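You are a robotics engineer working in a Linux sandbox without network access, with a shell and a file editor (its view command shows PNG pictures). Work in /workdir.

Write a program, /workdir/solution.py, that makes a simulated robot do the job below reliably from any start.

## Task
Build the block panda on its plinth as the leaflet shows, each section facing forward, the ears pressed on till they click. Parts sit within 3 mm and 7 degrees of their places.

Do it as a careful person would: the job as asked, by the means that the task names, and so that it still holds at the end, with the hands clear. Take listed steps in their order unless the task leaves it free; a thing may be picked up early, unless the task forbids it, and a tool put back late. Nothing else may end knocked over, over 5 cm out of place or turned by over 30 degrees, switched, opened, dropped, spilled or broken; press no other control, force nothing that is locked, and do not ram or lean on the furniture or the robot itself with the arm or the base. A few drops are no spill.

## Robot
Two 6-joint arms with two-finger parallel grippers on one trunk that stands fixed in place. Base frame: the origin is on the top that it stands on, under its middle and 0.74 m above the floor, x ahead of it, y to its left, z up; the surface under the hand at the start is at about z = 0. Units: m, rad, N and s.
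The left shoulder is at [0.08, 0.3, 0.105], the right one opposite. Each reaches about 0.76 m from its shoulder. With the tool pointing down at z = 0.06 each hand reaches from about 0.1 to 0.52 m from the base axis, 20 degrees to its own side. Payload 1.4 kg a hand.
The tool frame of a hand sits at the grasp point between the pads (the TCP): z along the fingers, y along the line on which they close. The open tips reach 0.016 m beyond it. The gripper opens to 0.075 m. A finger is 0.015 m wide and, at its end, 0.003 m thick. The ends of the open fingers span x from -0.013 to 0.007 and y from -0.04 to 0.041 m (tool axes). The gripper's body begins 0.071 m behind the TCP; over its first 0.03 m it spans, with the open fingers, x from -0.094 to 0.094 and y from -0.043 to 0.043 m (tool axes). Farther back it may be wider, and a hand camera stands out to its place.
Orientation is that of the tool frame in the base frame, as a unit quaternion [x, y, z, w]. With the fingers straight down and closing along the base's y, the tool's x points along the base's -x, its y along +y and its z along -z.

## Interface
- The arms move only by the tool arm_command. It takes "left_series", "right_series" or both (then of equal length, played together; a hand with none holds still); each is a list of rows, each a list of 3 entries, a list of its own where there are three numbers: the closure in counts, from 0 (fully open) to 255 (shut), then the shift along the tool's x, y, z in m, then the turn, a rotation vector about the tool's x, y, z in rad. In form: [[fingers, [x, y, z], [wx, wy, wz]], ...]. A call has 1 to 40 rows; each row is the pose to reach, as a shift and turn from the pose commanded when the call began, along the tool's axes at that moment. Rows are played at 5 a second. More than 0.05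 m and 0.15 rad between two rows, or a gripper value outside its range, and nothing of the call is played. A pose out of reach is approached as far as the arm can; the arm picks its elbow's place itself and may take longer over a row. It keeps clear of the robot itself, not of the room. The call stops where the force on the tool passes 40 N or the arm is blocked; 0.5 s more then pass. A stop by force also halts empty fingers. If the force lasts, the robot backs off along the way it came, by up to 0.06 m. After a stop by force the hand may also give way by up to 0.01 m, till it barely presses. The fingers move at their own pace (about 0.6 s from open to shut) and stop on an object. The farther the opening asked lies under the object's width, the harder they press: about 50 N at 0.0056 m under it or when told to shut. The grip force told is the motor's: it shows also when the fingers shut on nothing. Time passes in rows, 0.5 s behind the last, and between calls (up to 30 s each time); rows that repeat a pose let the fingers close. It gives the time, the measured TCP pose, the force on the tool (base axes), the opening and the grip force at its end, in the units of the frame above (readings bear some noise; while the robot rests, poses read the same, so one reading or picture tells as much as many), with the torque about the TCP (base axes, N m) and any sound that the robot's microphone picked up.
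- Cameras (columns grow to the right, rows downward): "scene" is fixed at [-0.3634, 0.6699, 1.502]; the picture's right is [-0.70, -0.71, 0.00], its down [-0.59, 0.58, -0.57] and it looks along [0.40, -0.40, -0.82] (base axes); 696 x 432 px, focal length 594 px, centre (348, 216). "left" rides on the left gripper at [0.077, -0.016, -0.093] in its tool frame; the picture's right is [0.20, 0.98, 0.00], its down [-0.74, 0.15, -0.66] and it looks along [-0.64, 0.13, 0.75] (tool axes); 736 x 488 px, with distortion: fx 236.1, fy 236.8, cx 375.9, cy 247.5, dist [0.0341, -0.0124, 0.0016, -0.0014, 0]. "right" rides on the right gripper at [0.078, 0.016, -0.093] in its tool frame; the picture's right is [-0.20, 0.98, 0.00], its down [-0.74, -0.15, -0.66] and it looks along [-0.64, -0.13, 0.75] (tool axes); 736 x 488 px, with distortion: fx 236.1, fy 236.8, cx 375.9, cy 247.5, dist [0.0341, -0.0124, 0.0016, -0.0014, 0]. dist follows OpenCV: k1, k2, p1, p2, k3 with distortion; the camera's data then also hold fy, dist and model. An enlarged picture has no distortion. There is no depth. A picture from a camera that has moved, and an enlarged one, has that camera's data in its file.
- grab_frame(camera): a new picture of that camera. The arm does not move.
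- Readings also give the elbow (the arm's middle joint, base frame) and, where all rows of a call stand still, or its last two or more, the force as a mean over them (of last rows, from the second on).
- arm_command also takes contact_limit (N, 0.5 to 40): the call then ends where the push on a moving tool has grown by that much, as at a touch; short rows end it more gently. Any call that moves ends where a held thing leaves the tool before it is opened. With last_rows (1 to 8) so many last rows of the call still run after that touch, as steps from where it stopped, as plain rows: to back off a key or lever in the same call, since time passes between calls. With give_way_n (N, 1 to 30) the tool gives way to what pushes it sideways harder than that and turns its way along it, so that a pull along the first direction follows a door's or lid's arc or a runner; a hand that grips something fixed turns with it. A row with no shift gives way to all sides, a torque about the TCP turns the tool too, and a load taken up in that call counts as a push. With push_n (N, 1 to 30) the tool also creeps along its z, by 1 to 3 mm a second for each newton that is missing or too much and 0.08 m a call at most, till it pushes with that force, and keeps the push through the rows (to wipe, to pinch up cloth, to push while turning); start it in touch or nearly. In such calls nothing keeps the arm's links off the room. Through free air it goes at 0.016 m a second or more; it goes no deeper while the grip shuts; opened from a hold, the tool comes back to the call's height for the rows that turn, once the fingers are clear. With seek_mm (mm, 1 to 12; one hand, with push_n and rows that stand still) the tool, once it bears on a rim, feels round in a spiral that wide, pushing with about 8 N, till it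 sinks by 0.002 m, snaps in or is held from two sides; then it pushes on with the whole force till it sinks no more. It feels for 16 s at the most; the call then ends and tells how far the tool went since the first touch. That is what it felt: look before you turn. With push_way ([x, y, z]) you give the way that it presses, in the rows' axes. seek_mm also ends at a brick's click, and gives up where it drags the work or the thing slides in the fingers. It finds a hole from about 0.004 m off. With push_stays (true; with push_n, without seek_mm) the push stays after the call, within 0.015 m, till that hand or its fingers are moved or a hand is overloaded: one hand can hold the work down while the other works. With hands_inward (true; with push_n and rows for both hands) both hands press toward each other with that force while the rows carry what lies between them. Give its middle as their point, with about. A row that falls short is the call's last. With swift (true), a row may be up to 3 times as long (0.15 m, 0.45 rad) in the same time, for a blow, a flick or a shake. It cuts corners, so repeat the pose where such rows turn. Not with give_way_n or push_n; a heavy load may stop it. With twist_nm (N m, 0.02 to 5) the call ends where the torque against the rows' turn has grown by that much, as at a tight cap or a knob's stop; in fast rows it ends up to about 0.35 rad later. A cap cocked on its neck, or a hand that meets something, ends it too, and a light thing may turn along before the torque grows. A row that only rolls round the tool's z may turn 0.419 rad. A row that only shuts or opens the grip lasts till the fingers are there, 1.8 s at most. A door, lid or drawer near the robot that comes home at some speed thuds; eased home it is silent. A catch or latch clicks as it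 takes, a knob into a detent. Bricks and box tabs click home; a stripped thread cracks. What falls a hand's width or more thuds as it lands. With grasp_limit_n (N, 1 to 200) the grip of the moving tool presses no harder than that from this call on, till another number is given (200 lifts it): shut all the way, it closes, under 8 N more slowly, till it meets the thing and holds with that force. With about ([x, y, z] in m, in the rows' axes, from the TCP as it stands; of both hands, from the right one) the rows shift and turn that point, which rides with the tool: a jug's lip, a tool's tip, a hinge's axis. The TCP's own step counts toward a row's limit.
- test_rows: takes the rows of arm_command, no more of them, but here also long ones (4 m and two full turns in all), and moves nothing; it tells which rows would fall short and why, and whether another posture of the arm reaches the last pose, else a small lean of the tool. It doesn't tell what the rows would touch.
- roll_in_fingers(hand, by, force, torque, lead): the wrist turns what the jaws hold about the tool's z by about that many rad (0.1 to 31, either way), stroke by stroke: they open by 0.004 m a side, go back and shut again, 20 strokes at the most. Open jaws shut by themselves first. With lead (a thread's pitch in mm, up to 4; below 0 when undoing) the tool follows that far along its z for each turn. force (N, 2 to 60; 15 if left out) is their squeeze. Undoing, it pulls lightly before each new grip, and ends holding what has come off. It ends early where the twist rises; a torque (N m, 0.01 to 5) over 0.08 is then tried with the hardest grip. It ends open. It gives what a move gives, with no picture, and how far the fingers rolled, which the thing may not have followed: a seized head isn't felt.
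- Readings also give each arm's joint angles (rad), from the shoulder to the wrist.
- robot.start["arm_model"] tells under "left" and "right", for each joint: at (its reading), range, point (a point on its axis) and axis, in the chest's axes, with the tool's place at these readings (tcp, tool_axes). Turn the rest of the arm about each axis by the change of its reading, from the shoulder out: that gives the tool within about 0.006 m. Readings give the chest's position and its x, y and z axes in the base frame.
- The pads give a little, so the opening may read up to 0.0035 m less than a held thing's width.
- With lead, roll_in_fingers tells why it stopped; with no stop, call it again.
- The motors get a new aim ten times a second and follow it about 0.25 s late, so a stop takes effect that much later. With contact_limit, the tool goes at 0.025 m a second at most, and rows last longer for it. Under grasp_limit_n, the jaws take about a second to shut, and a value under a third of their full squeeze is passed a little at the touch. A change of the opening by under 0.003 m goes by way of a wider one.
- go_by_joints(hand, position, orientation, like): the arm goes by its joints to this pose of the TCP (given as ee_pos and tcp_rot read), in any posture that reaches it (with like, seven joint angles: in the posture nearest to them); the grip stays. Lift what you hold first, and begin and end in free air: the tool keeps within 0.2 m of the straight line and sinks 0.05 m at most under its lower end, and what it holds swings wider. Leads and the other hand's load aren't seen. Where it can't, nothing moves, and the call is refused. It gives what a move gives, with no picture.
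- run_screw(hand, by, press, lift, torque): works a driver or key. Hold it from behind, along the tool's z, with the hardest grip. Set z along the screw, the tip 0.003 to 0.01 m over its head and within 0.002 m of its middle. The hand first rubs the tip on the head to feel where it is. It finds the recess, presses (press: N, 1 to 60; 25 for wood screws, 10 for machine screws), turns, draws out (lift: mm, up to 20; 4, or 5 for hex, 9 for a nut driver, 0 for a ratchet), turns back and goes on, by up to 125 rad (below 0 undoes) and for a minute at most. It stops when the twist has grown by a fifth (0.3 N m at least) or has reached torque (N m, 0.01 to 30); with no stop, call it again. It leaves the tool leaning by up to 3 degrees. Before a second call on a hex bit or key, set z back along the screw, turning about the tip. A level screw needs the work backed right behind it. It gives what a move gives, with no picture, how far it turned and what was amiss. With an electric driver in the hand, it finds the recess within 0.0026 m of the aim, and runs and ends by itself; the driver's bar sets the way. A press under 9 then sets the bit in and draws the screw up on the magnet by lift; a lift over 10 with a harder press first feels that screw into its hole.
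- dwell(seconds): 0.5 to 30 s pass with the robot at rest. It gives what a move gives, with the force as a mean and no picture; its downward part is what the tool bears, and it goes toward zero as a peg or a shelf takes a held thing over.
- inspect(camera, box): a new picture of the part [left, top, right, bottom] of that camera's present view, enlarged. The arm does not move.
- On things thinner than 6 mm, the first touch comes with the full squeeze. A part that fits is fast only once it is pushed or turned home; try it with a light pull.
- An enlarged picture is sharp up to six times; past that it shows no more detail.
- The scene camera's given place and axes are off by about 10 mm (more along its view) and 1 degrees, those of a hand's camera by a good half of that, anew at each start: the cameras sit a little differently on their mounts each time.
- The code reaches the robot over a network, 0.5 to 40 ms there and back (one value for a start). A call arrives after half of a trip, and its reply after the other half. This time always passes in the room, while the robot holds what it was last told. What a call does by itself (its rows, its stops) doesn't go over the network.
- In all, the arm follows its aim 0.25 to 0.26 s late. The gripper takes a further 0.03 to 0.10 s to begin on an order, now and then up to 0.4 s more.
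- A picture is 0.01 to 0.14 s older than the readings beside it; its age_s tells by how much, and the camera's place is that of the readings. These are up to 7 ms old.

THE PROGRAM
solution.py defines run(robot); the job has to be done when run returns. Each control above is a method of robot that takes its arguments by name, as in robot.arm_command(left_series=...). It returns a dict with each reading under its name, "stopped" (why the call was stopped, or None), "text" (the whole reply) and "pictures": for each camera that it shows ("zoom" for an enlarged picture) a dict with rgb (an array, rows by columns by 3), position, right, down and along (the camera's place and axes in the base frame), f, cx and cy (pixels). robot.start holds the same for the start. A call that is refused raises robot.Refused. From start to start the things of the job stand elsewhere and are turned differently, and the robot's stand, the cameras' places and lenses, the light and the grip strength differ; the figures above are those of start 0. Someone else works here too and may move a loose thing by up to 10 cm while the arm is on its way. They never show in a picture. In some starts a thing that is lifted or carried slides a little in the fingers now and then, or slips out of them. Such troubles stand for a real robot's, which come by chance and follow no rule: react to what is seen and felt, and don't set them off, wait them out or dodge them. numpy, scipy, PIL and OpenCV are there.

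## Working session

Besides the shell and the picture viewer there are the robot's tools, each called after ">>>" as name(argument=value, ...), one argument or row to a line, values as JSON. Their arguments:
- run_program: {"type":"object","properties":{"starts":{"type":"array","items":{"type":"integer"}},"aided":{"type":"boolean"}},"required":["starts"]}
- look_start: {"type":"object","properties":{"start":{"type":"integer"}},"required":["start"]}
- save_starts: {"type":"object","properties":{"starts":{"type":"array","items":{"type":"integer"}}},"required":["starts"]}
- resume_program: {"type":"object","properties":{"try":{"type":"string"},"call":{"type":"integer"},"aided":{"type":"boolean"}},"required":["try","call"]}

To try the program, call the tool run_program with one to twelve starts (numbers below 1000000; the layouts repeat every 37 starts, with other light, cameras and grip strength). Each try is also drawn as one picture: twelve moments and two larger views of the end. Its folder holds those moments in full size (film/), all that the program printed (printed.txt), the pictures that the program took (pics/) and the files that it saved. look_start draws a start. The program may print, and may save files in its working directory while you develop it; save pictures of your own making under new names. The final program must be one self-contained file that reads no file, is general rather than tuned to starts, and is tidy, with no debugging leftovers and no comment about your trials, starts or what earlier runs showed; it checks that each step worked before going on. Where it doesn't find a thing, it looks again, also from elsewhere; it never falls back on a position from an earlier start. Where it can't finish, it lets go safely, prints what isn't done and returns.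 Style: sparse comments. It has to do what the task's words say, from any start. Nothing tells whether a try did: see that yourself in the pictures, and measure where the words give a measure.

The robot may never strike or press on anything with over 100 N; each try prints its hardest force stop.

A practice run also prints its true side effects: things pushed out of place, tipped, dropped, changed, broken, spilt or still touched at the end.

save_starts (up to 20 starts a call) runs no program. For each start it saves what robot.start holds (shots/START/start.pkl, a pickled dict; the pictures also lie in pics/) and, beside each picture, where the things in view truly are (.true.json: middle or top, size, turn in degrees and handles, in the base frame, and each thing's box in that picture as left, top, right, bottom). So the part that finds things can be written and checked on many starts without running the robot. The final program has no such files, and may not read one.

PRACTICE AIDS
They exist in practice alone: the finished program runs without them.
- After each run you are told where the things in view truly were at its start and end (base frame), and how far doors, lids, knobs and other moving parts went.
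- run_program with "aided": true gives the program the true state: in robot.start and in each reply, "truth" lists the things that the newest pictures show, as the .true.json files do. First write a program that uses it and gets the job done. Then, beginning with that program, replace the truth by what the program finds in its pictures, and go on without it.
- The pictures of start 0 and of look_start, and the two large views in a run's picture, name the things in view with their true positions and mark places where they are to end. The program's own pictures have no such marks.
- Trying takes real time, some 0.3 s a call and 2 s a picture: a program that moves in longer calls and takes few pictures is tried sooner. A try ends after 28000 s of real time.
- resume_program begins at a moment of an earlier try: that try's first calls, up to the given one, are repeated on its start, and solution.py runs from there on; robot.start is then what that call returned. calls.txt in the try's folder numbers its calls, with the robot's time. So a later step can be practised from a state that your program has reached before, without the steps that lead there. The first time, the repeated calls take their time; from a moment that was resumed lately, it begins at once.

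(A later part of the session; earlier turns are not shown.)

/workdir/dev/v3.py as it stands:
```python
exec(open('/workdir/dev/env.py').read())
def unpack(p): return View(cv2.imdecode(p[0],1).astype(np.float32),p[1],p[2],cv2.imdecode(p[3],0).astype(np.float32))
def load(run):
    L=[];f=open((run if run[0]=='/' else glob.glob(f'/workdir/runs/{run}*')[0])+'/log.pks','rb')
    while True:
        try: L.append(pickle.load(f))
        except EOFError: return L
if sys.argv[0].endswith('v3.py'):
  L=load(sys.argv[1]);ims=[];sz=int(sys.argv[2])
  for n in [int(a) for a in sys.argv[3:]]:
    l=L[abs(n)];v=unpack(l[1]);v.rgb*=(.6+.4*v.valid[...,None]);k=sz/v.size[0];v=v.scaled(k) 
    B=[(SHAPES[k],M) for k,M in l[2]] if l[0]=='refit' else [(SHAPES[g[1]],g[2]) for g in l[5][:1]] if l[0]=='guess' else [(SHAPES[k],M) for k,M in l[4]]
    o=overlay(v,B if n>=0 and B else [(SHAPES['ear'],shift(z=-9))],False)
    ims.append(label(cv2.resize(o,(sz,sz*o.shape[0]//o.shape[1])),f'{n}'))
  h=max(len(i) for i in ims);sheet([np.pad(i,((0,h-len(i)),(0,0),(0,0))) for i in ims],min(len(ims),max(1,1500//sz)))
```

>>> run_program(
  starts=[8,9,13,5],
)

```text
start 8: the program ran to its end; ended at 1046 s after 646 calls; force stops 0; side effects: none; picture: runs/020_start8/film.png
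truly, at the start (base frame, m): weighted plinth middle [0.365, -0.045, 0.022], turned -90.0 degrees; hip section middle [0.212, 0.04, 0.026], turned 94.0 degrees; belly section middle [0.441, -0.204, 0.029], turned -130.0 degrees; panda arm middle [0.134, 0.203, 0.012], turned 39.0 degrees; panda leg middle [0.406, 0.092, 0.023], turned -89.0 degrees; panda foot middle [0.102, 0.136, 0.012], turned -110.0 degrees; panda arm middle [0.31, 0.091, 0.036], turned -140.0 degrees; panda leg middle [0.221, -0.046, 0.023], turned 40.0 degrees; panda foot middle [0.153, 0.095, 0.012], turned -19.0 degrees; shoulder section middle [0.459, 0.206, 0.026], turned 112.0 degrees; panda scarf middle [0.258, -0.258, 0.023], turned -180.0 degrees; snout section middle [0.321, 0.289, 0.026], turned -127.0 degrees; eye section middle [0.459, -0.337, 0.026], turned 100.0 degrees; head top middle [0.34, -0.306, 0.023], turned -90.0 degrees; panda ear middle [0.251, -0.122, 0.021], turned -60.0 degrees; green project board middle [0.345, -0.045, 0.007], turned -90.0 degrees
truly, at the end (base frame, m): weighted plinth middle [0.365, -0.045, 0.022], turned -90.0 degrees; hip section middle [0.401, -0.045, 0.042], turned 90.0 degrees; belly section middle [0.398, -0.046, 0.069], turned -89.0 degrees; panda arm middle [0.394, -0.1, 0.052], turned -90.0 degrees; panda leg middle [0.342, -0.069, 0.039], turned -87.0 degrees; panda foot middle [0.326, -0.07, 0.055], turned -81.0 degrees; panda leg middle [0.342, -0.022, 0.039], turned -91.0 degrees; panda foot middle [0.326, -0.021, 0.055], turned -90.0 degrees; shoulder section middle [0.402, -0.046, 0.096], turned 90.0 degrees; panda scarf middle [0.399, -0.047, 0.117], turned -90.0 degrees; snout section middle [0.356, 0.008, 0.069], turned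 -71.0 degrees; eye section middle [0.195, 0.068, 0.029], turned -109.0 degrees; head top middle [0.28, 0.026, 0.025], turned -87.0 degrees; panda ear middle [0.34, 0.127, 0.021], turned -119.0 degrees; panda ear middle [0.435, 0.14, 0.021], turned -60.0 degrees; green project board middle [0.345, -0.045, 0.007], turned -90.0 degrees
n 16 max err [5.2 2.8 3.6 0.2 0.8 0.7] bad [('ear', 'snout', [0.23, 0.24, 0.02], [-90.0, -43.0, 0.0, -1.0, 0.0, -159.0]), ('arm', 'arm', [0.14, 0.2, 0.02], [28.0, 12.0, 31.0, -101.0, -64.0, 119.0])]
survey views 17 real 208
Step 10: the scarf has slipped out of the fingers.
Step 14: the plinth is not where it was.
Step 14: the plinth is not where it was.
Step 14: the plinth is not where it was.
Step 14: the ear is not where it was.
Step 14: the plinth is not where it was.
Step 14: the ear is not where it was.
Traceback (most recent call last):
  File "<string>", line 51, in run
  File "/workdir/src/i_job.py", line 378, in run
    job.build()
    ~~~~~~~~~^^
  File "/workdir/src/i_job.py", line 352, in build
    self.recover(trouble)
    ~~~~~~~~~~~~^^^^^^^^^
  File "<string>", line 58, in recover
KeyError: 'last'
real 1998 calls 646

start 9: the program ran to its end; ended at 971 s after 521 calls; force stops 0; side effects: none; picture: runs/020_start9/film.png
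truly, at the start (base frame, m): weighted plinth middle [0.381, -0.024, 0.022], turned -89.0 degrees; hip section middle [0.25, 0.13, 0.026], turned -90.0 degrees; belly section middle [0.617, -0.37, 0.02], turned 107.0 degrees; panda arm middle [0.329, 0.117, 0.036], turned -87.0 degrees; panda leg middle [0.44, 0.11, 0.023], turned -90.0 degrees; panda foot middle [0.164, -0.077, 0.012], turned 88.0 degrees; panda arm middle [0.227, -0.082, 0.036], turned 94.0 degrees; panda leg middle [0.152, -0.314, 0.014], turned 120.0 degrees; panda foot middle [0.122, -0.016, 0.012], turned 27.0 degrees; shoulder section middle [0.453, 0.245, 0.026], turned -90.0 degrees; panda scarf middle [0.351, -0.221, 0.023], turned 140.0 degrees; snout section middle [0.35, 0.27, 0.026], turned -90.0 degrees; eye section middle [0.445, -0.36, 0.026], turned -90.0 degrees; head top middle [0.295, -0.337, 0.023], turned 35.0 degrees; panda ear middle [0.231, 0.265, 0.021], turned -57.0 degrees; panda ear middle [0.211, 0.018, 0.021], turned 43.0 degrees
truly, at the end (base frame, m): weighted plinth middle [0.381, -0.023, 0.022], turned -89.0 degrees; hip section middle [0.418, -0.022, 0.042], turned -89.0 degrees; belly section middle [0.414, -0.023, 0.069], turned -89.0 degrees; panda arm middle [0.408, 0.033, 0.052], turned -89.0 degrees; panda leg middle [0.358, 0.0, 0.039], turned -89.0 degrees; panda foot middle [0.342, 0.0, 0.055], turned -89.0 degrees; panda arm middle [0.41, -0.077, 0.052], turned -89.0 degrees; panda leg middle [0.359, -0.047, 0.039], turned -89.0 degrees; panda foot middle [0.344, -0.047, 0.055], turned -89.0 degrees; shoulder section middle [0.418, -0.023, 0.096], turned -88.0 degrees; panda scarf middle [0.415, -0.022, 0.117], turned -88.0 degrees; snout section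 middle [0.411, -0.023, 0.138], turned -88.0 degrees; eye section middle [0.416, -0.023, 0.162], turned -88.0 degrees; head top middle [0.416, -0.024, 0.183], turned -88.0 degrees; panda ear middle [0.421, -0.056, 0.199], turned -88.0 degrees; panda ear middle [0.419, 0.008, 0.199], turned 91.0 degrees
n 16 max err [11.9 13.9  2.2  0.7  0.5  1.4] bad []
survey views 18 real 206
Step 13: the head does not go onto its pegs.
The panda is built.
real 2018 calls 521

start 13: the program ran to its end; ended at 838 s after 600 calls; force stops 0; side effects: none; picture: runs/020_start13/film.png
truly, at the start (base frame, m): weighted plinth middle [0.312, 0.224, 0.022], turned -1.0 degrees; hip section middle [0.226, 0.404, 0.026], turned -72.0 degrees; belly section middle [0.39, 0.08, 0.029], turned -90.0 degrees; panda arm middle [0.484, 0.548, 0.027], turned 175.0 degrees; panda leg middle [0.425, 0.431, 0.023], turned 161.0 degrees; panda foot middle [0.16, 0.375, 0.021], turned -21.0 degrees; panda arm middle [0.323, 0.1, 0.036], turned -52.0 degrees; panda leg middle [-0.011, 0.087, 0.014], turned -80.0 degrees; shoulder section middle [0.382, 0.57, 0.026], turned 149.0 degrees; panda scarf middle [0.218, 0.089, 0.023], turned 161.0 degrees; snout section middle [0.207, 0.593, 0.026], turned -68.0 degrees; eye section middle [0.395, -0.06, 0.026], turned -90.0 degrees; head top middle [0.267, -0.037, 0.023], turned 78.0 degrees; panda ear middle [0.319, 0.335, 0.021], turned 70.0 degrees; panda ear middle [0.167, 0.189, 0.021], turned -35.0 degrees; green project board middle [0.295, 0.255, 0.007], turned -90.0 degrees
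truly, at the end (base frame, m): weighted plinth middle [0.312, 0.224, 0.022], turned -1.0 degrees; hip section middle [0.313, 0.26, 0.042], turned 179.0 degrees; belly section middle [0.313, 0.255, 0.069], turned -1.0 degrees; panda arm middle [0.367, 0.251, 0.052], turned -1.0 degrees; panda leg middle [0.289, 0.201, 0.039], turned -1.0 degrees; panda foot middle [0.289, 0.185, 0.055], turned -1.0 degrees; panda arm middle [0.257, 0.253, 0.052], turned -1.0 degrees; panda leg middle [0.335, 0.201, 0.039], turned -1.0 degrees; panda foot middle [0.335, 0.184, 0.055], turned 0.0 degrees; shoulder section middle [0.312, 0.26, 0.096], turned 180.0 degrees; panda scarf middle [0.312, 0.255, 0.117], turned 0.0 degrees; snout section middle [0.312, 0.251, 0.138], turned 0.0 degrees; eye section middle [0.312, 0.254, 0.162], turned 0.0 degrees; head top middle [0.311, 0.254, 0.183], turned 0.0 degrees; panda ear middle [0.343, 0.259, 0.199], turned 0.0 degrees; panda ear middle [0.279, 0.258, 0.199], turned 1.0 degrees
n 16 max err [15.8 15.   1.8  0.2  0.4  2.6] bad [('shoulder', 'shoulder', [0.37, 0.58, 0.02], [-15.0, 14.0, -0.0, 0.0, 0.0, 2.0]), ('arm', 'arm', [0.47, 0.57, 0.03], [-12.0, 17.0, -0.0, 0.0, 0.0, 2.0]), ('foot', 'foot', [0.11, 0.45, 0.01], [-54.0, 76.0, -9.0, -0.0, -1.0, -159.0])]
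survey views 24 real 230
Step 1: a part has been moved.
The panda is built.
real 1560 calls 600

start 5: the program ran to its end; ended at 1224 s after 809 calls; force stops 1, the hardest at 40 N; side effects: none; picture: runs/020_start5/film.png
truly, at the start (base frame, m): weighted plinth middle [0.365, -0.095, 0.022], turned -90.0 degrees; hip section middle [0.392, 0.109, 0.026], turned 77.0 degrees; belly section middle [0.231, -0.115, 0.029], turned -48.0 degrees; panda arm middle [0.095, 0.18, 0.027], turned -98.0 degrees; panda leg middle [0.315, 0.051, 0.023], turned 59.0 degrees; panda arm middle [0.471, -0.24, 0.036], turned -90.0 degrees; panda leg middle [0.402, -0.253, 0.023], turned -52.0 degrees; panda foot middle [0.596, -0.33, 0.012], turned -4.0 degrees; shoulder section middle [0.453, 0.195, 0.026], turned -90.0 degrees; panda scarf middle [0.264, -0.258, 0.023], turned 102.0 degrees; snout section middle [0.281, 0.198, 0.026], turned -110.0 degrees; eye section middle [0.466, -0.37, 0.026], turned 94.0 degrees; head top middle [0.27, -0.418, 0.023], turned -5.0 degrees; panda ear middle [0.526, 0.255, 0.012], turned -114.0 degrees; panda ear middle [0.133, -0.122, 0.012], turned -33.0 degrees; green project board middle [0.345, -0.095, 0.007], turned -90.0 degrees
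truly, at the end (base frame, m): weighted plinth middle [0.365, -0.095, 0.022], turned -90.0 degrees; hip section middle [0.401, -0.095, 0.042], turned 90.0 degrees; belly section middle [0.398, -0.094, 0.069], turned -90.0 degrees; panda arm middle [0.393, -0.15, 0.052], turned -89.0 degrees; panda leg middle [0.343, -0.119, 0.039], turned -90.0 degrees; panda foot middle [0.326, -0.072, 0.055], turned -91.0 degrees; panda arm middle [0.393, -0.04, 0.052], turned -89.0 degrees; panda leg middle [0.342, -0.072, 0.039], turned -89.0 degrees; panda foot middle [0.327, -0.119, 0.055], turned -90.0 degrees; shoulder section middle [0.401, -0.094, 0.096], turned -90.0 degrees; panda scarf middle [0.398, -0.094, 0.117], turned -90.0 degrees; snout section middle [0.394, -0.094, 0.138], turned -90.0 degrees; eye section middle [0.398, -0.094, 0.162], turned -90.0 degrees; head top middle [0.399, -0.094, 0.183], turned -90.0 degrees; panda ear middle [0.445, 0.193, 0.021], turned -139.0 degrees; panda ear middle [0.403, -0.062, 0.199], turned -90.0 degrees
n 16 max err [12.4 17.2  1.2  0.4  0.6  2.7] bad [('foot', 'ear', [0.6, 0.18, 0.01], [69.0, -71.0, -1.0, 0.0, 1.0, -8.0])]
survey views 37 real 372
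Step 1: the right arm was stopped on its way.
Step 3: a part has been moved.
Step 3: the arm is not where it should be.
Step 4: the right arm was stopped on its way.
Step 4: something is in the way of the arm.
Step 7: the foot is not where it should be.
Step 7: something is in the way of the foot.
Step 7: something is in the way of the foot.
Step 7: something is in the way of the foot.
Step 9: the left arm was stopped on its way.
Step 9: the left arm was stopped on its way.
Step 9: the right arm was stopped on its way.
Step 11: a part has been moved.
Step 11: a part has been moved.
Step 15: the ear has slipped out of the fingers.
Traceback (most recent call last):
  File "<string>", line 51, in run
  File "/workdir/src/i_job.py", line 378, in run
    job.build()
    ~~~~~~~~~^^
  File "/workdir/src/i_job.py", line 352, in build
    self.recover(trouble)
    ~~~~~~~~~~~~^^^^^^^^^
  File "<string>", line 58, in recover
KeyError: 'last'
real 2075 calls 809
```

```bash
cd /workdir; awk '/built 7 /{p=1} p' runs/020_start8/detail.txt | grep -E "STATE|PLAN|TROUBLE|grip|ADMIT|FORGET|STOP|heard" | cut -c1-170 | head -70
```

```text
STATE call 370 built 7 t 433 404
PLAN 4.4s ('foot', 'left', True, 0, 24, 'tilt', 18, 18)
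 grip [-0.98  0.01  2.51  0.37 -0.42  0.09]
STATE call 391 built 8 t 470 404
PLAN 4.4s ('foot', 'left', True, 0, 24, 'tilt', 24, 24)
 grip [-0.99  0.21  0.58  0.05  0.01  0.57]
STATE call 410 built 9 t 505 404
PLAN 0.1s ('shoulder', 'left', True, 0, 40, 'tilt', 30, 30)
 grip [-0.36 -0.06  0.39  0.35 -0.15  0.46]
STATE call 431 built 10 t 544 404
PLAN 2.6s ('scarf', 'right', True, 0, 40, 'tilt', 23, 24)
TROUBLE the scarf has slipped out of the fingers
  play r 4  err [-0.3 -0.3 -0.6 -0.   0.1 -0.1] F [-0. -0.  0.] gap 0.0 STOP stopped in row 2 (right hand): the held thing left the tool; the comma 
ADMIT scarf [ 0.267 -0.262  0.016] 6399 
STATE call 447 built 10 t 553 574
PLAN 0.8s ('scarf', 'right', True, 0, 48, 'tilt', 6, 5)
 grip [ 0.38 -0.09 -0.28 -0.    0.05 -0.41]
  play r 7 {'contact_limit': 12} err [ 0.3 -0.1  3.9  0.2 -0.3 -0.3] F [0. 1. 0.] gap 47.1 STOP stopped in row 7 (right hand): the force on the tool changed by as muc 
STATE call 468 built 11 t 553 606
PLAN 0.1s ('snout', 'right', True, 0, 56, 'tilt', 48, 48)
 grip [ 0.74 -0.2  -0.96 -0.07  0.29 -0.06]
STATE call 486 built 12 t 553 640
PLAN 0.1s ('eyes', 'right', True, 0, 48, 'tilt', 30, 30)
 grip [ 1.83  0.04  0.41 -0.54  0.07  0.05]
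STATE call 505 built 13 t 553 681
PLAN 0.1s ('head', 'right', True, 0, 48, 'tilt', 29, 29)
 grip [ 0.84 -0.21  0.39 -0.15  0.02 -0.15]
STATE call 522 built 14 t 553 715
PLAN 0.2s ('ear', 'right', True, 0, 24, 'tilt', 47, 47)
 grip [ 2.21  3.58 -3.68 -5.97  2.82 -2.95]
TROUBLE the plinth is not where it was
  play r 6 {'contact_limit': 12} err [ 0.6 -0.5  7.7 -0.4 -0.8  0.7] F [-1. -1.  1.] gap 22.9 STOP stopped in row 6 (right hand): the force on the tool changed by as muc 
TROUBLE the plinth is not where it was
TROUBLE the plinth is not where it was
STATE call 557 built 14 t 553 794
PLAN 0.4s ('ear', 'left', True, 0, 24, 'tilt', 48, 46)
 grip [-0.5   0.19  0.39 -0.34  0.51 -0.22]
TROUBLE the plinth is not where it was
TROUBLE the plinth is not where it was
TROUBLE the plinth is not where it was
TROUBLE the plinth is not where it was
TROUBLE the plinth is not where it was
STATE call 584 built 14 t 888 801
PLAN 0.2s ('ear', 'right', True, 0, 24, 'tilt', 42, 43)
 grip [-0.28  1.65 -1.04 -0.86  0.91 -2.76]
TROUBLE the plinth is not where it was
FORGET ear [0.3439 0.1269 0.0234]
TROUBLE the ear is not where it was
ADMIT ear [0.347 0.128 0.023] 5567 
STATE call 613 built 14 t 897 952
PLAN 0.2s ('ear', 'left', True, 0, 24, 'tilt', 47, 47)
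 grip [ 1.    0.38 -0.16 -0.03  1.13  0.8 ]
TROUBLE the plinth is not where it was
TROUBLE the plinth is not where it was
TROUBLE the plinth is not where it was
STATE call 641 built 14 t 1031 958
PLAN 0.2s ('ear', 'right', True, 0, 24, 'tilt', 49, 49)
FORGET ear [0.347  0.1284 0.0229]
TROUBLE the ear is not where it was
```

View /workdir/runs/020_start8/film.png

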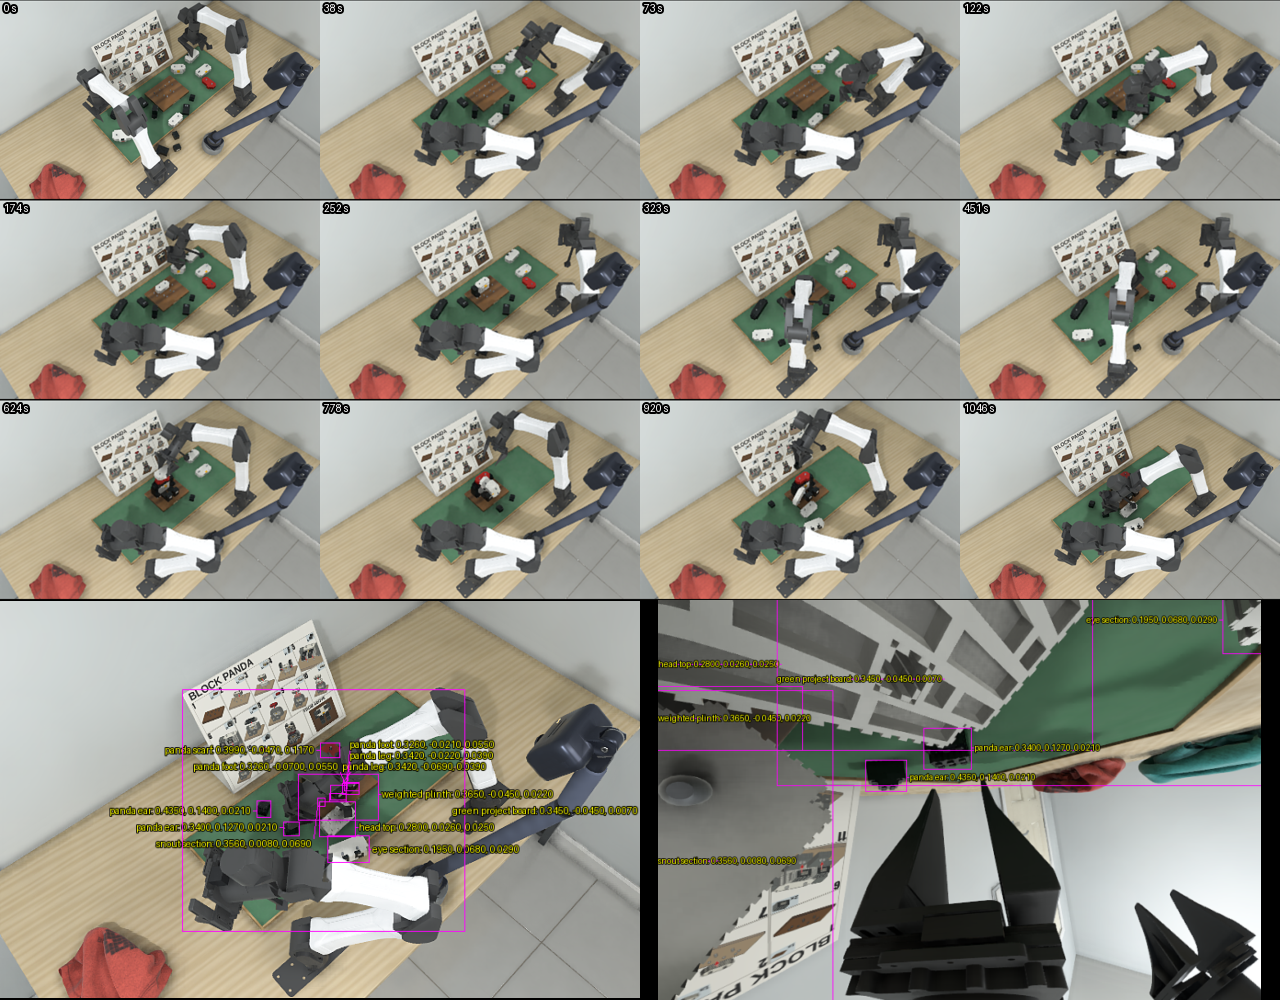

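```bash
cd /workdir; awk '/STATE call 505/{p=1} /STATE call 557/{p=0} p' runs/020_start8/detail.txt | cut -c1-150 | sed -n '14,50p'
```

```text
  refit 222 1.2s plinth [0.87 0.99 0.38] [ 0.3  0.5 -0.4 -0.1  0.2 -0. ]
  refit 223 0.7s head [1.   0.98 0.33] [ 0.   0.1 -0.2  0.   0.   0. ]
 see 3.5s head [ 1.3  0.1 24.6  1.6  0.9  0.2] own [ 0.2  0.1 -0.1 -0.1]
  play r 2 {'contact_limit': 20} err [-0.1  0.7  1.3  0.1  0.1 -0.3] F [3. 1. 2.] gap 47.3  
  refit 224 1.1s plinth [0.84 0.99 0.38] [-0.5  0.6  0.2  0.1  0.  -0. ]
  refit 225 0.8s head [1.   0.98 0.35] [ 0.   0.1 -0.   0.   0.   0.1]
 see 3.6s head [ 0.1  0.5 14.7 -0.   0.1 -0.4] own [ 0.   0.4 -0.1  0.1]
  play r 7 {'contact_limit': 12} err [ 1.6 -0.1  2.4  0.3 -0.3  0. ] F [2. 1. 7.] gap 47.3  
  refit 226 3.6s plinth [0.8  0.99 0.34] [ 1.2 -0.5 -0.6 -0.2  0.3  0.1]
  refit 227 1.0s head [1.   0.97 0.33] [-0. -0.  0.  0.  0.  0.]
 see 6.4s head [-0.5  0.5  0.   0.6  0.5 -0. ] own [ 0.1  0.2 -0.   0.2]
  play r 3  err [-0.2 -0.1 -0.1  0.1 -0.1 -0. ] F [3. 1. 2.] gap 58.5  
  play r 4  err [-1.2 -0.4 -3.6 -0.6  0.6  0.2] F [7. 3. 4.] gap 58.5  
  refit 228 0.9s plinth [0.69 0.98 0.39] [ 0.   0.2  0.9  0.2 -0.2  0.2]
  refit 229 0.9s head [1.03 0.97 0.38] [ 0.6  1.   0.9  0.8 -0.9  0.1]
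 see 3.3s head [-0.6  0.5  0.1  0.6  0.5 -0.1] own [ 0.1  0.1  0.  -0. ]
STATE call 522 built 14 t 553 715
PLAN 0.2s ('ear', 'right', True, 0, 24, 'tilt', 47, 47)
  play r 18  err [ 0.4 -0.   1.  -0.  -0.2  0.3] F [-0.  0.  2.] gap 33.3  
travel 8.0s right [0.24 0.23 0.07] [ 0.4 -0.   1.  -0.  -0.2  0.3]
  refit 231 0.5s ear [1.06 0.88 0.22] [-0.2  0.1  0.5  0.6 -0.5  0.3]
  play r 2 {'contact_limit': 20} err [-0.  -0.1 -1.3  0.   0.2 -0.2] F [-1. -2. -1.] gap 33.3  
  play r 5 {'contact_limit': 12} err [ 0.5  0.4  1.9  0.2  0.1 -0.2] F [-0.  1.  1.] gap 33.3  
  play r 2 {'contact_limit': 12} err [ 0.2  0.2 -0.2 -0.1 -0.2  0.1] F [-1. -1.  1.] gap 33.3  
  play r 3  err [ 0.1  0.4  0.3  0.1 -0.   0. ] F [-0.  1.  2.] gap 23.1  
  play r 4  err [ 0.1 -0.3 -2.7 -0.2  0.1  0. ] F [ 1.  0. -1.] gap 23.1  
  refit 232 0.7s ear [0.85 0.9  0.16] [-4.6 -2.7  0.6 -2.2  2.5  6.4]
 grip [ 2.21  3.58 -3.68 -5.97  2.82 -2.95]
  play r 18  err [-2.  -1.2  0.1  0.1 -0.2  0.1] F [1. 0. 0.] gap 22.9  
travel 7.1s right [ 0.41 -0.02  0.23] [-2.  -1.2  0.1  0.1 -0.2  0.1]
  refit 233 0.9s plinth [1.01 0.99 0.4 ] [ 0.9  1.5  0.2  0.5 -0.5 -0. ]
  refit 234 0.8s ear [0.9  1.   0.26] [ 0.2 -0.4 -2.5 -0.2 -0.   0. ]
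 see 3.6s ear [ 2.8 -2.6 21.4 -0.4 -0.6  0.3] own [ 0.2  0.   0.  -0.1]
  play r 2 {'contact_limit': 20} err [ 1.1  0.3 -0.2 -0.1 -0.  -0.1] F [2. 1. 1.] gap 22.9  
  play r 2 {'contact_limit': 20} err [-1.1  0.1 -0.3 -0.1  0.   0. ] F [3. 1. 2.] gap 22.9  
  refit 235 0.7s plinth [1.01 0.99 0.4 ] [-1.1  0.4  0.9 -0.1  0.   0.2]
  refit 236 0.7s ear [0.88 1.   0.28] [ 0.2  0.3 -0.5 -1.8  0.1  0. ]
```

```bash
cd /workdir; awk '/refit 235/{p=1} /STATE call 557/{p=0} p' runs/020_start8/detail.txt | cut -c1-150 | head -24; python dev/v3.py 020_start8 490 231 232 -232 234 236 237
```

```text
  refit 235 0.7s plinth [1.01 0.99 0.4 ] [-1.1  0.4  0.9 -0.1  0.   0.2]
  refit 236 0.7s ear [0.88 1.   0.28] [ 0.2  0.3 -0.5 -1.8  0.1  0. ]
 see 3.0s ear [ 0.1 -0.  11.7 -0.2 -1.9 -0.1] own [ 0.4  0.1  0.2 -0.3]
  play r 6 {'contact_limit': 12} err [ 2.2  5.8 11.9  2.5 -1.5  0.8] F [ 0. -1.  8.] gap 22.9  
  play r 6 {'contact_limit': 12} err [ 3.4  6.7 10.   2.5 -1.5  1. ] F [-3. -2. 10.] gap 22.9  
  play r 6 {'contact_limit': 12} err [ 2.2  6.1  8.8  2.4 -1.6  0.8] F [ 0.  0. 15.] gap 22.9  
  refit 237 1.3s plinth [1.02 1.   0.4 ] [ 1.9  1.4 -3.5 -3.2  0.8 -1. ]
TROUBLE the plinth is not where it was
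  play r 4  err [ 0.3  0.2  0.2  0.  -0.1 -0. ] F [-0. -1. 15.] gap 22.9  
  play r 4  err [ -6.3 -13.1 -26.1  -6.4   4.6  -2.1] F [-3. -1. -2.] gap 22.9  
  play r 26  err [ 0.3 -2.5 -3.4 -0.8  0.2 -0.3] F [0. 0. 2.] gap 22.9  
travel 23.8s right [ 0.23 -0.02  0.05] [ 0.3 -2.5 -3.4 -0.8  0.2 -0.3]
  play r 2 {'contact_limit': 20} err [-0.9 -0.6 -0.  -0.3  0.1 -0.3] F [1. 1. 1.] gap 22.9  
  play r 6 {'contact_limit': 12} err [ 0.6 -0.5  7.7 -0.4 -0.8  0.7] F [-1. -1.  1.] gap 22.9 STOP stopped in row 6 (right hand): the force on the too
  play r 4 {'contact_limit': 19} err [ 1.6 -0.3  7.2 -0.4 -1.2  0.4] F [-7. -2. 13.] gap 22.9  
  play r 4 {'contact_limit': 19} err [ 3.5 -0.9  4.8 -0.2 -1.8 -0.3] F [-9. -3. 19.] gap 23.1  
  play r 3  err [-2.6  1.6 -8.8  1.   2.  -0.5] F [-1. -0.  3.] gap 33.0  
  play r 5  err [-0.3 -0.8 -3.9 -0.2  0.7 -0.1] F [ 0.  1. -1.] gap 33.0  
  refit 238 0.5s ear [1.07 0.89 0.26] [ 6.  -3.4  2.5  0.1  0.3 -6.6]
  play r 11  err [-1.7  0.   0.4 -0.1  0.5 -0.2] F [1. 1. 1.] gap 74.9  
travel 2.6s right [ 0.32 -0.05  0.16] [-1.7  0.   0.4 -0.1  0.5 -0.2]
  refit 239 2.8s plinth [0.73 0.97 0.15] [ 2.4 -1.5 -1.1 -0.1 -1.2 -1.6]
  refit 240 3.3s plinth [0.73 0.97 0.14] [ 0.4 -0.5 -1.2 -0.1 -1.1 -1.5]
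  play r 19  err [ 1.6  2.4  0.6  0.2 -0.2  0.5] F [ 0. -1.  2.] gap 74.9  
```

View /workdir/m.png

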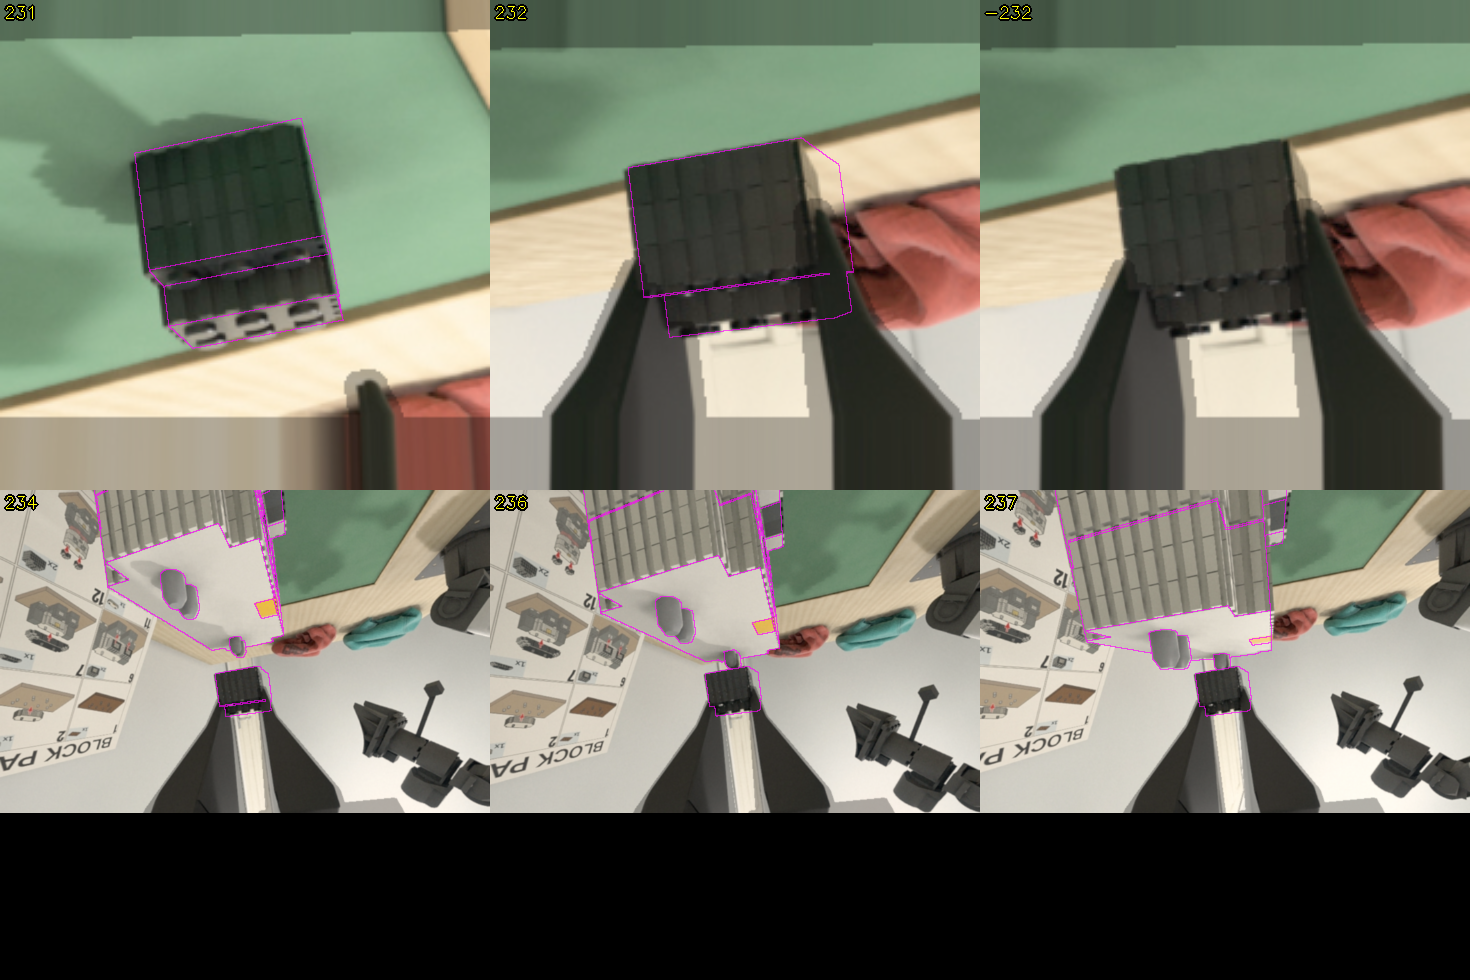

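```bash
cd /workdir; grep -E "STATE|PLAN|TROUBLE|grip|FORGET|STOP" runs/020_start5/detail.txt | sed 's/{.contact_limit.: \([0-9]*\)}/L\1/; s/stopped in row/row/; s/the force on the tool/F/' | cut -c1-150 | head -62
```

```text
STATE call 129 built 1 t 272 268
PLAN 0.1s ('hip', 'right', True, 0, 40, 'tilt', 30, 30)
 grip [ 0.75 -0.16 -0.32 -0.02 -0.05 -0.11]
  play r 16  err [-31.8 144.5  74.6  -0.1  -0.6 -11.5] F [-4. -4. -2.] gap 0.0 STOP row 8 (right hand): the held thing left the tool; the comma 
TROUBLE the right arm was stopped on its way
STATE call 144 built 1 t 280 299
PLAN 0.1s ('hip', 'left', True, 0, 40, 'tilt', 36, 36)
 grip [ 0.12  0.57 -1.72 -0.46 -0.31  0.01]
STATE call 166 built 2 t 346 306
PLAN 0.1s ('belly', 'right', True, 0, 48, 'tilt', 6, 6)
 grip [-0.47 -0.05 -0.34 -0.2   0.33 -0.14]
STATE call 189 built 3 t 353 389
PLAN 11.7s ('arm', 'right', True, 0, 32, 'tilt', 0, -1)
TROUBLE a part has been moved
STATE call 244 built 3 t 353 415
PLAN 20.0s ('arm', 'right', True, 0, 48, 'tilt', -12, -13)
 grip [-1.88 -0.13  2.08 -0.6   0.55 -0.22]
TROUBLE the arm is not where it should be
STATE call 307 built 3 t 353 469
PLAN 16.8s ('arm', 'right', True, 0, 32, 'tilt', -1, -1)
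 grip [-0.87  0.05  0.48 -0.31  0.01 -0.26]
STATE call 378 built 4 t 353 500
PLAN 10.4s ('arm', 'right', True, 0, 32, 'tilt', 36, 35)
 grip [ 1.68 -0.67  2.49  0.32  0.1  -0.41]
  play r 24  err [-290.   347.7  -21.2    0.     0.    -8. ] F [-1. -5. -1.] gap 31.2 STOP row 3 (right hand): F passed its limit  {'stops so far': '1
TROUBLE the right arm was stopped on its way
TROUBLE something is in the way of the arm
  play r 6 L12 err [ 1.7  1.9  7.1  0.6 -1.1  0. ] F [-1.  0.  1.] gap 31.2 STOP row 6 (right hand): F changed by as muc {'stops so far': '1, the hard
STATE call 438 built 4 t 353 543
PLAN 0.4s ('arm', 'right', True, 0, 32, 'tilt', 5, 6)
 grip [-2.86 -0.37 -1.35  0.23 -0.33 -0.33]
STATE call 459 built 5 t 353 580
PLAN 0.3s ('leg', 'right', True, 0, 32, 'tilt', 17, 18)
 grip [-1.18 -0.29  1.92  0.3  -0.95 -0.22]
STATE call 478 built 6 t 353 612
PLAN 0.2s ('leg', 'right', True, 0, 32, 'tilt', 12, 12)
 grip [-0.33 -0.2  -0.65  0.1   0.37 -0.76]
STATE call 496 built 7 t 353 647
PLAN 0.1s ('foot', 'left', True, 0, 32, 'tilt', 30, 30)
 grip [-1.62  0.31  0.8   0.61 -0.38  0.59]
TROUBLE the foot is not where it should be
  play l 6 L12 err [-1.2 -0.9 12.8 -0.3  0.4 -0.4] F [-3.  3. -1.] gap 31.2 STOP row 4 (left hand): F changed by as much {'stops so far': '1, the hard
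  play l 6 L19 err [-0.6 -1.2 13.2 -0.7  0.8  0.4] F [-0.  2.  1.] gap 31.2 STOP row 5 (left hand): F changed by as much {'stops so far': '1, the hard
TROUBLE something is in the way of the foot
  play l 6 L12 err [ 0.6  1.6 12.4 -0.1 -0.3  0. ] F [-3.  2.  2.] gap 31.2 STOP row 3 (left hand): F changed by as much {'stops so far': '1, the hard
  play l 6 L19 err [ 0.6  1.6 11.3  0.  -0.2  0. ] F [-3.  3.  2.] gap 31.2 STOP row 5 (left hand): F changed by as much {'stops so far': '1, the hard
TROUBLE something is in the way of the foot
  play l 6 L12 err [ 0.2  1.4 12.4  0.2 -0.7  0. ] F [-2.  2.  0.] gap 31.2 STOP row 4 (left hand): F changed by as much {'stops so far': '1, the hard
  play l 6 L19 err [ 0.6  1.3 11.8  0.3 -0.4 -0.2] F [-1.  2.  2.] gap 31.2 STOP row 5 (left hand): F changed by as much {'stops so far': '1, the hard
TROUBLE something is in the way of the foot
  play l 6 L12 err [ 0.7 -0.4 10.8 -0.1 -0.2 -0.3] F [-3.  2.  1.] gap 31.2 STOP row 4 (left hand): F changed by as much {'stops so far': '1, the hard
  play l 5 L19 err [ 0.4 -1.6 10.1 -0.5 -0.2 -0.5] F [-3.  2.  1.] gap 31.2 STOP row 5 (left hand): F changed by as much {'stops so far': '1, the hard
STATE call 537 built 7 t 721 653
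PLAN 0.3s ('foot', 'right', True, 0, 24, 'tilt', 24, 24)
 grip [-2.17 -0.19 -0.7  -0.14 -0.84 -0.34]
STATE call 557 built 8 t 727 758
PLAN 2.3s ('foot', 'right', False, 2, 26, 'tilt', 30, 31)
 grip [ -0.85   3.47  -4.74 -15.76   1.95  -0.67]
STATE call 571 built 8 t 727 784
PLAN 0.2s ('foot', 'right', True, 0, 32, 'tilt', 6, 6)
 grip [-0.34 -0.25 -0.35 -0.03 -0.33 -0.72]
STATE call 591 built 9 t 727 826
```

```bash
cd /workdir; f() { sed 's/{.contact_limit.: \([0-9]*\)}/L\1/; s/stopped in row/row/; s/the force on the tool/F/; s/{.stops so far.*//' | cut -c1-130; }; D=runs/020_start5/detail.txt; awk '/STATE call 244/{p=1} /TROUBLE/{if(p){print;exit}} p' $D | grep -v reach | f | tail -9; echo; awk '/STATE call 496/{p=1} /TROUBLE/{if(p){print;exit}} p' $D | f | tail -9; echo; awk '/STATE call 378/{p=1} /TROUBLE/{if(p){print;exit}} p' $D | grep -v reach| f | tail -11; echo; awk '/STATE call 591/{p=1} p' $D | grep -E "STATE|PLAN|TROUBLE|FORGET|STOP|ADMIT" | f | cut -c1-120
```

```text
  play r 3  err [ 1.7  0.9 -0.5  0.  -0.7  0.1] F [-2.  0.  3.] gap 47.6  
  play r 4  err [-4.1 -0.1 -4.8  0.1  1.2 -0. ] F [ 2.  1. -0.] gap 47.6  
  refit 146 1.4s arm [0.97 0.73 0.33] [ 0.1  0.7 -1.2 -0.7  0.7  0.1]
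 grip [-1.88 -0.13  2.08 -0.6   0.55 -0.22]
  play r 20  err [ 1.4 -0.4  3.4  0.7 -0.1 -0.2] F [-5. -6. -2.] gap 47.6  
travel 14.1s right [ 0.39 -0.04  0.07] [ 1.4 -0.4  3.4  0.7 -0.1 -0.2]
  refit 147 0.7s plinth [0.94 0.99 0.29] [ 0.8 -2.   1.3 -0.4  0.3 -0.2]
  refit 148 3.1s arm [ 1.01  0.88 -0.01] [ 0.1  0.9 -2.5  5.4 -0.3  0.2]
TROUBLE the arm is not where it should be

  play l 3  err [-0.4 -0.5 -1.8  0.1 -0.1 -0. ] F [ 4. -1.  1.] gap 31.6  
  play l 4  err [ 1.7 -1.4  0.5 -0.  -0.1 -0.1] F [-0.  0. -2.] gap 31.6  
  refit 208 0.2s foot [0.92 0.98 0.53] [ 1.4 -0.5  1.  -0.4 -0.2 -0.8]
 grip [-1.62  0.31  0.8   0.61 -0.38  0.59]
  play l 20  err [ 0.9 -0.6  1.2 -0.2  0.2  0.5] F [-3.  5. -2.] gap 31.2  
travel 6.1s left [ 0.32 -0.08  0.09] [ 0.9 -0.6  1.2 -0.2  0.2  0.5]
  refit 209 0.8s plinth [0.9  0.98 0.31] [-1.2  0.4  2.7 -0.4  0.2  0.6]
  refit 210 2.1s foot [ 0.94  0.88 -0.  ] [-0.2  0.  -0.3  0.   0.9 -0. ]
TROUBLE the foot is not where it should be

PLAN 10.4s ('arm', 'right', True, 0, 32, 'tilt', 36, 35)
  play r 18  err [-1.4  1.2  2.4 -0.3  0.1 -0.1] F [0. 3. 0.] gap 41.3  
travel 4.0s right [0.11 0.16 0.09] [-1.4  1.2  2.4 -0.3  0.1 -0.1]
  refit 164 0.5s arm [1.04 0.99 0.53] [-1.1  2.   4.1  0.3  0.8 -0. ]
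  play r 2 L20 err [ 0.4  0.4  0.8  0.1 -0.1 -0.1] F [0. 1. 2.] gap 41.3  
  play r 3  err [-0.7  1.   0.2  0.4  0.2  0. ] F [1. 3. 1.] gap 30.8  
  play r 4  err [ 0.8 -0.4 -9.4 -0.8 -0.2 -0.2] F [ -1.   4. -17.] gap 30.8  
  refit 165 0.3s arm [0.98 0.99 0.59] [ 0.7 -0.1 -0.5 -0.2 -0.5  0.1]
 grip [ 1.68 -0.67  2.49  0.32  0.1  -0.41]
  play r 24  err [-290.   347.7  -21.2    0.     0.    -8. ] F [-1. -5. -1.] gap 31.2 STOP row 3 (right hand): F passed its limit 
TROUBLE the right arm was stopped on its way

STATE call 591 built 9 t 727 826
PLAN 0.1s ('shoulder', 'left', True, 0, 40, 'tilt', 42, 42)
  play l 16  err [ 62.1 194.4  49.2   0.9  -5.2  -0.6] F [-1. -0. -0.] gap 0.0 STOP row 12 (left hand): the held thing l
TROUBLE the left arm was stopped on its way
ADMIT shoulder [0.476 0.18  0.02 ] 1000000 
STATE call 613 built 9 t 864 833
PLAN 0.1s ('shoulder', 'left', True, 0, 40, 'tilt', 36, 36)
  play l 18  err [ 77.5 268.5  21.6   1.   -4.   -0.7] F [4. 1. 2.] gap 0.0 STOP row 8 (left hand): the held thing left 
TROUBLE the left arm was stopped on its way
ADMIT shoulder [0.485 0.204 0.023] 4800 
STATE call 629 built 9 t 888 833
PLAN 0.1s ('shoulder', 'right', True, 0, 40, 'tilt', 48, 48)
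  play r 15  err [ 54.2 233.3  29.5  -0.7  -5.1  -4.6] F [-5. -4. -3.] gap 0.0 STOP row 9 (right hand): the held thing l
TROUBLE the right arm was stopped on its way
ADMIT shoulder [0.467 0.141 0.021] 7196 
STATE call 646 built 9 t 895 917
PLAN 0.1s ('shoulder', 'right', True, 0, 40, 'tilt', 42, 42)
STATE call 666 built 10 t 895 950
PLAN 0.1s ('scarf', 'right', True, 0, 40, 'tilt', 12, 12)
STATE call 686 built 11 t 895 988
PLAN 0.1s ('snout', 'right', True, 0, 56, 'tilt', 30, 30)
FORGET ear [0.5362 0.238  0.0117]
TROUBLE a part has been moved
ADMIT ear [0.538 0.24  0.01 ] 2267 
STATE call 696 built 11 t 1008 1002
PLAN 0.1s ('snout', 'right', True, 0, 56, 'tilt', 48, 48)
FORGET ear [0.5375 0.2399 0.0097]
TROUBLE a part has been moved
ADMIT ear [0.539 0.239 0.01 ] 3721 
STATE call 705 built 11 t 1032 1028
PLAN 0.1s ('snout', 'left', True, 0, 56, 'tilt', 42, 42)
STATE call 725 built 12 t 1070 1028
PLAN 0.1s ('eyes', 'right', True, 0, 48, 'tilt', 25, 23)
  play r 6 L12 err [-2.3 -1.  11.6  0.4 -0.7  0. ] F [-4. -2. -2.] gap 47.6 STOP row 6 (right hand): F changed by as muc
  play r 5 L19 err [-3.1 -2.2 11.7  0.3 -0.7 -0.1] F [-6. -2. -1.] gap 47.6 STOP row 5 (right hand): F changed by as muc
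STATE call 760 built 13 t 1077 1130
PLAN 0.1s ('head', 'right', True, 0, 48, 'tilt', -19, -17)
STATE call 780 built 14 t 1077 1166
PLAN 0.2s ('ear', 'right', True, 0, 24, 'tilt', 36, 36)
STATE call 799 built 15 t 1077 1204
PLAN 2.1s ('ear', 'left', False, 0, 24, 'tilt', 24, 24)
TROUBLE the ear has slipped out of the fingers
```

```bash
cd /workdir; python dev/v3.py 020_start5 490 146 148 165 208 210 164
```

```text
(no output)
```

View /workdir/m.png

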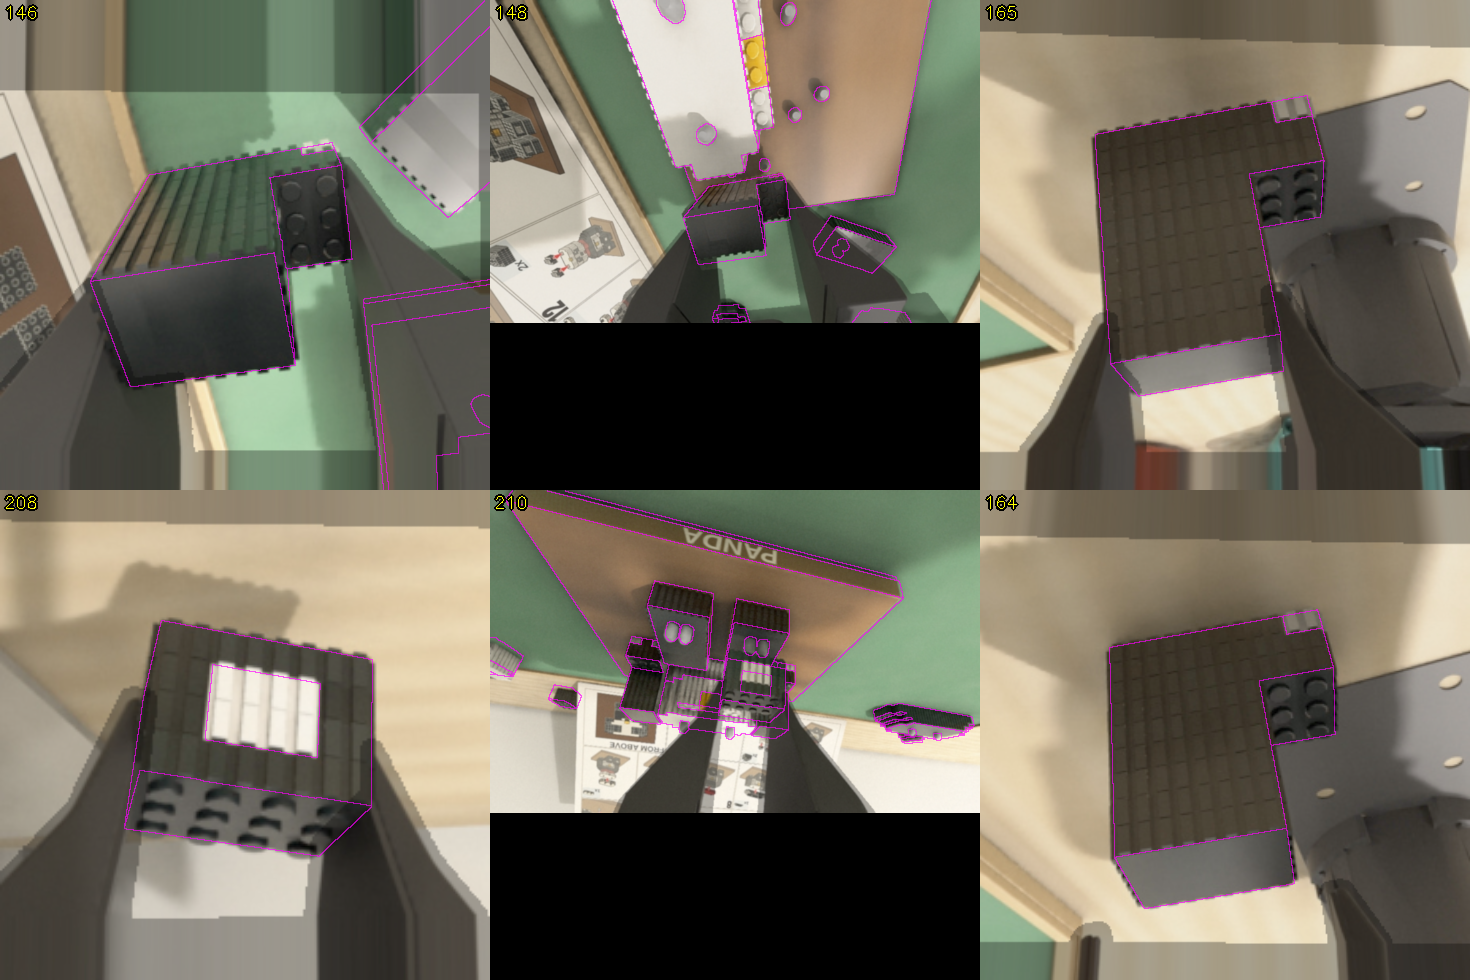

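```bash
cd /workdir; cat dev/v4.py; python dev/v4.py 020_start5 .035 210 148
```

```text
exec(open('/workdir/dev/v3.py').read().split("if sys.argv")[0])
L=load(sys.argv[1]);ims=[]
for n in map(int,sys.argv[3:]):
    l=L[n];v=unpack(l[1]);B=[(SHAPES[k],M) for k,M in l[2]];s,M=B[0];r=float(sys.argv[2]);v=v.facing(apply(M,s.middle),r,r/245)
    t=Template(v,B,[],1.,True);back=np.linalg.inv(OPPONENT).T
    ims+=[((np.clip(a,0,255)/255)**.55*255).astype(np.uint8) for a in (v.rgb,t.drawn@back)]+[overlay(v,B,True,.55)]
sheet(ims,3)
```

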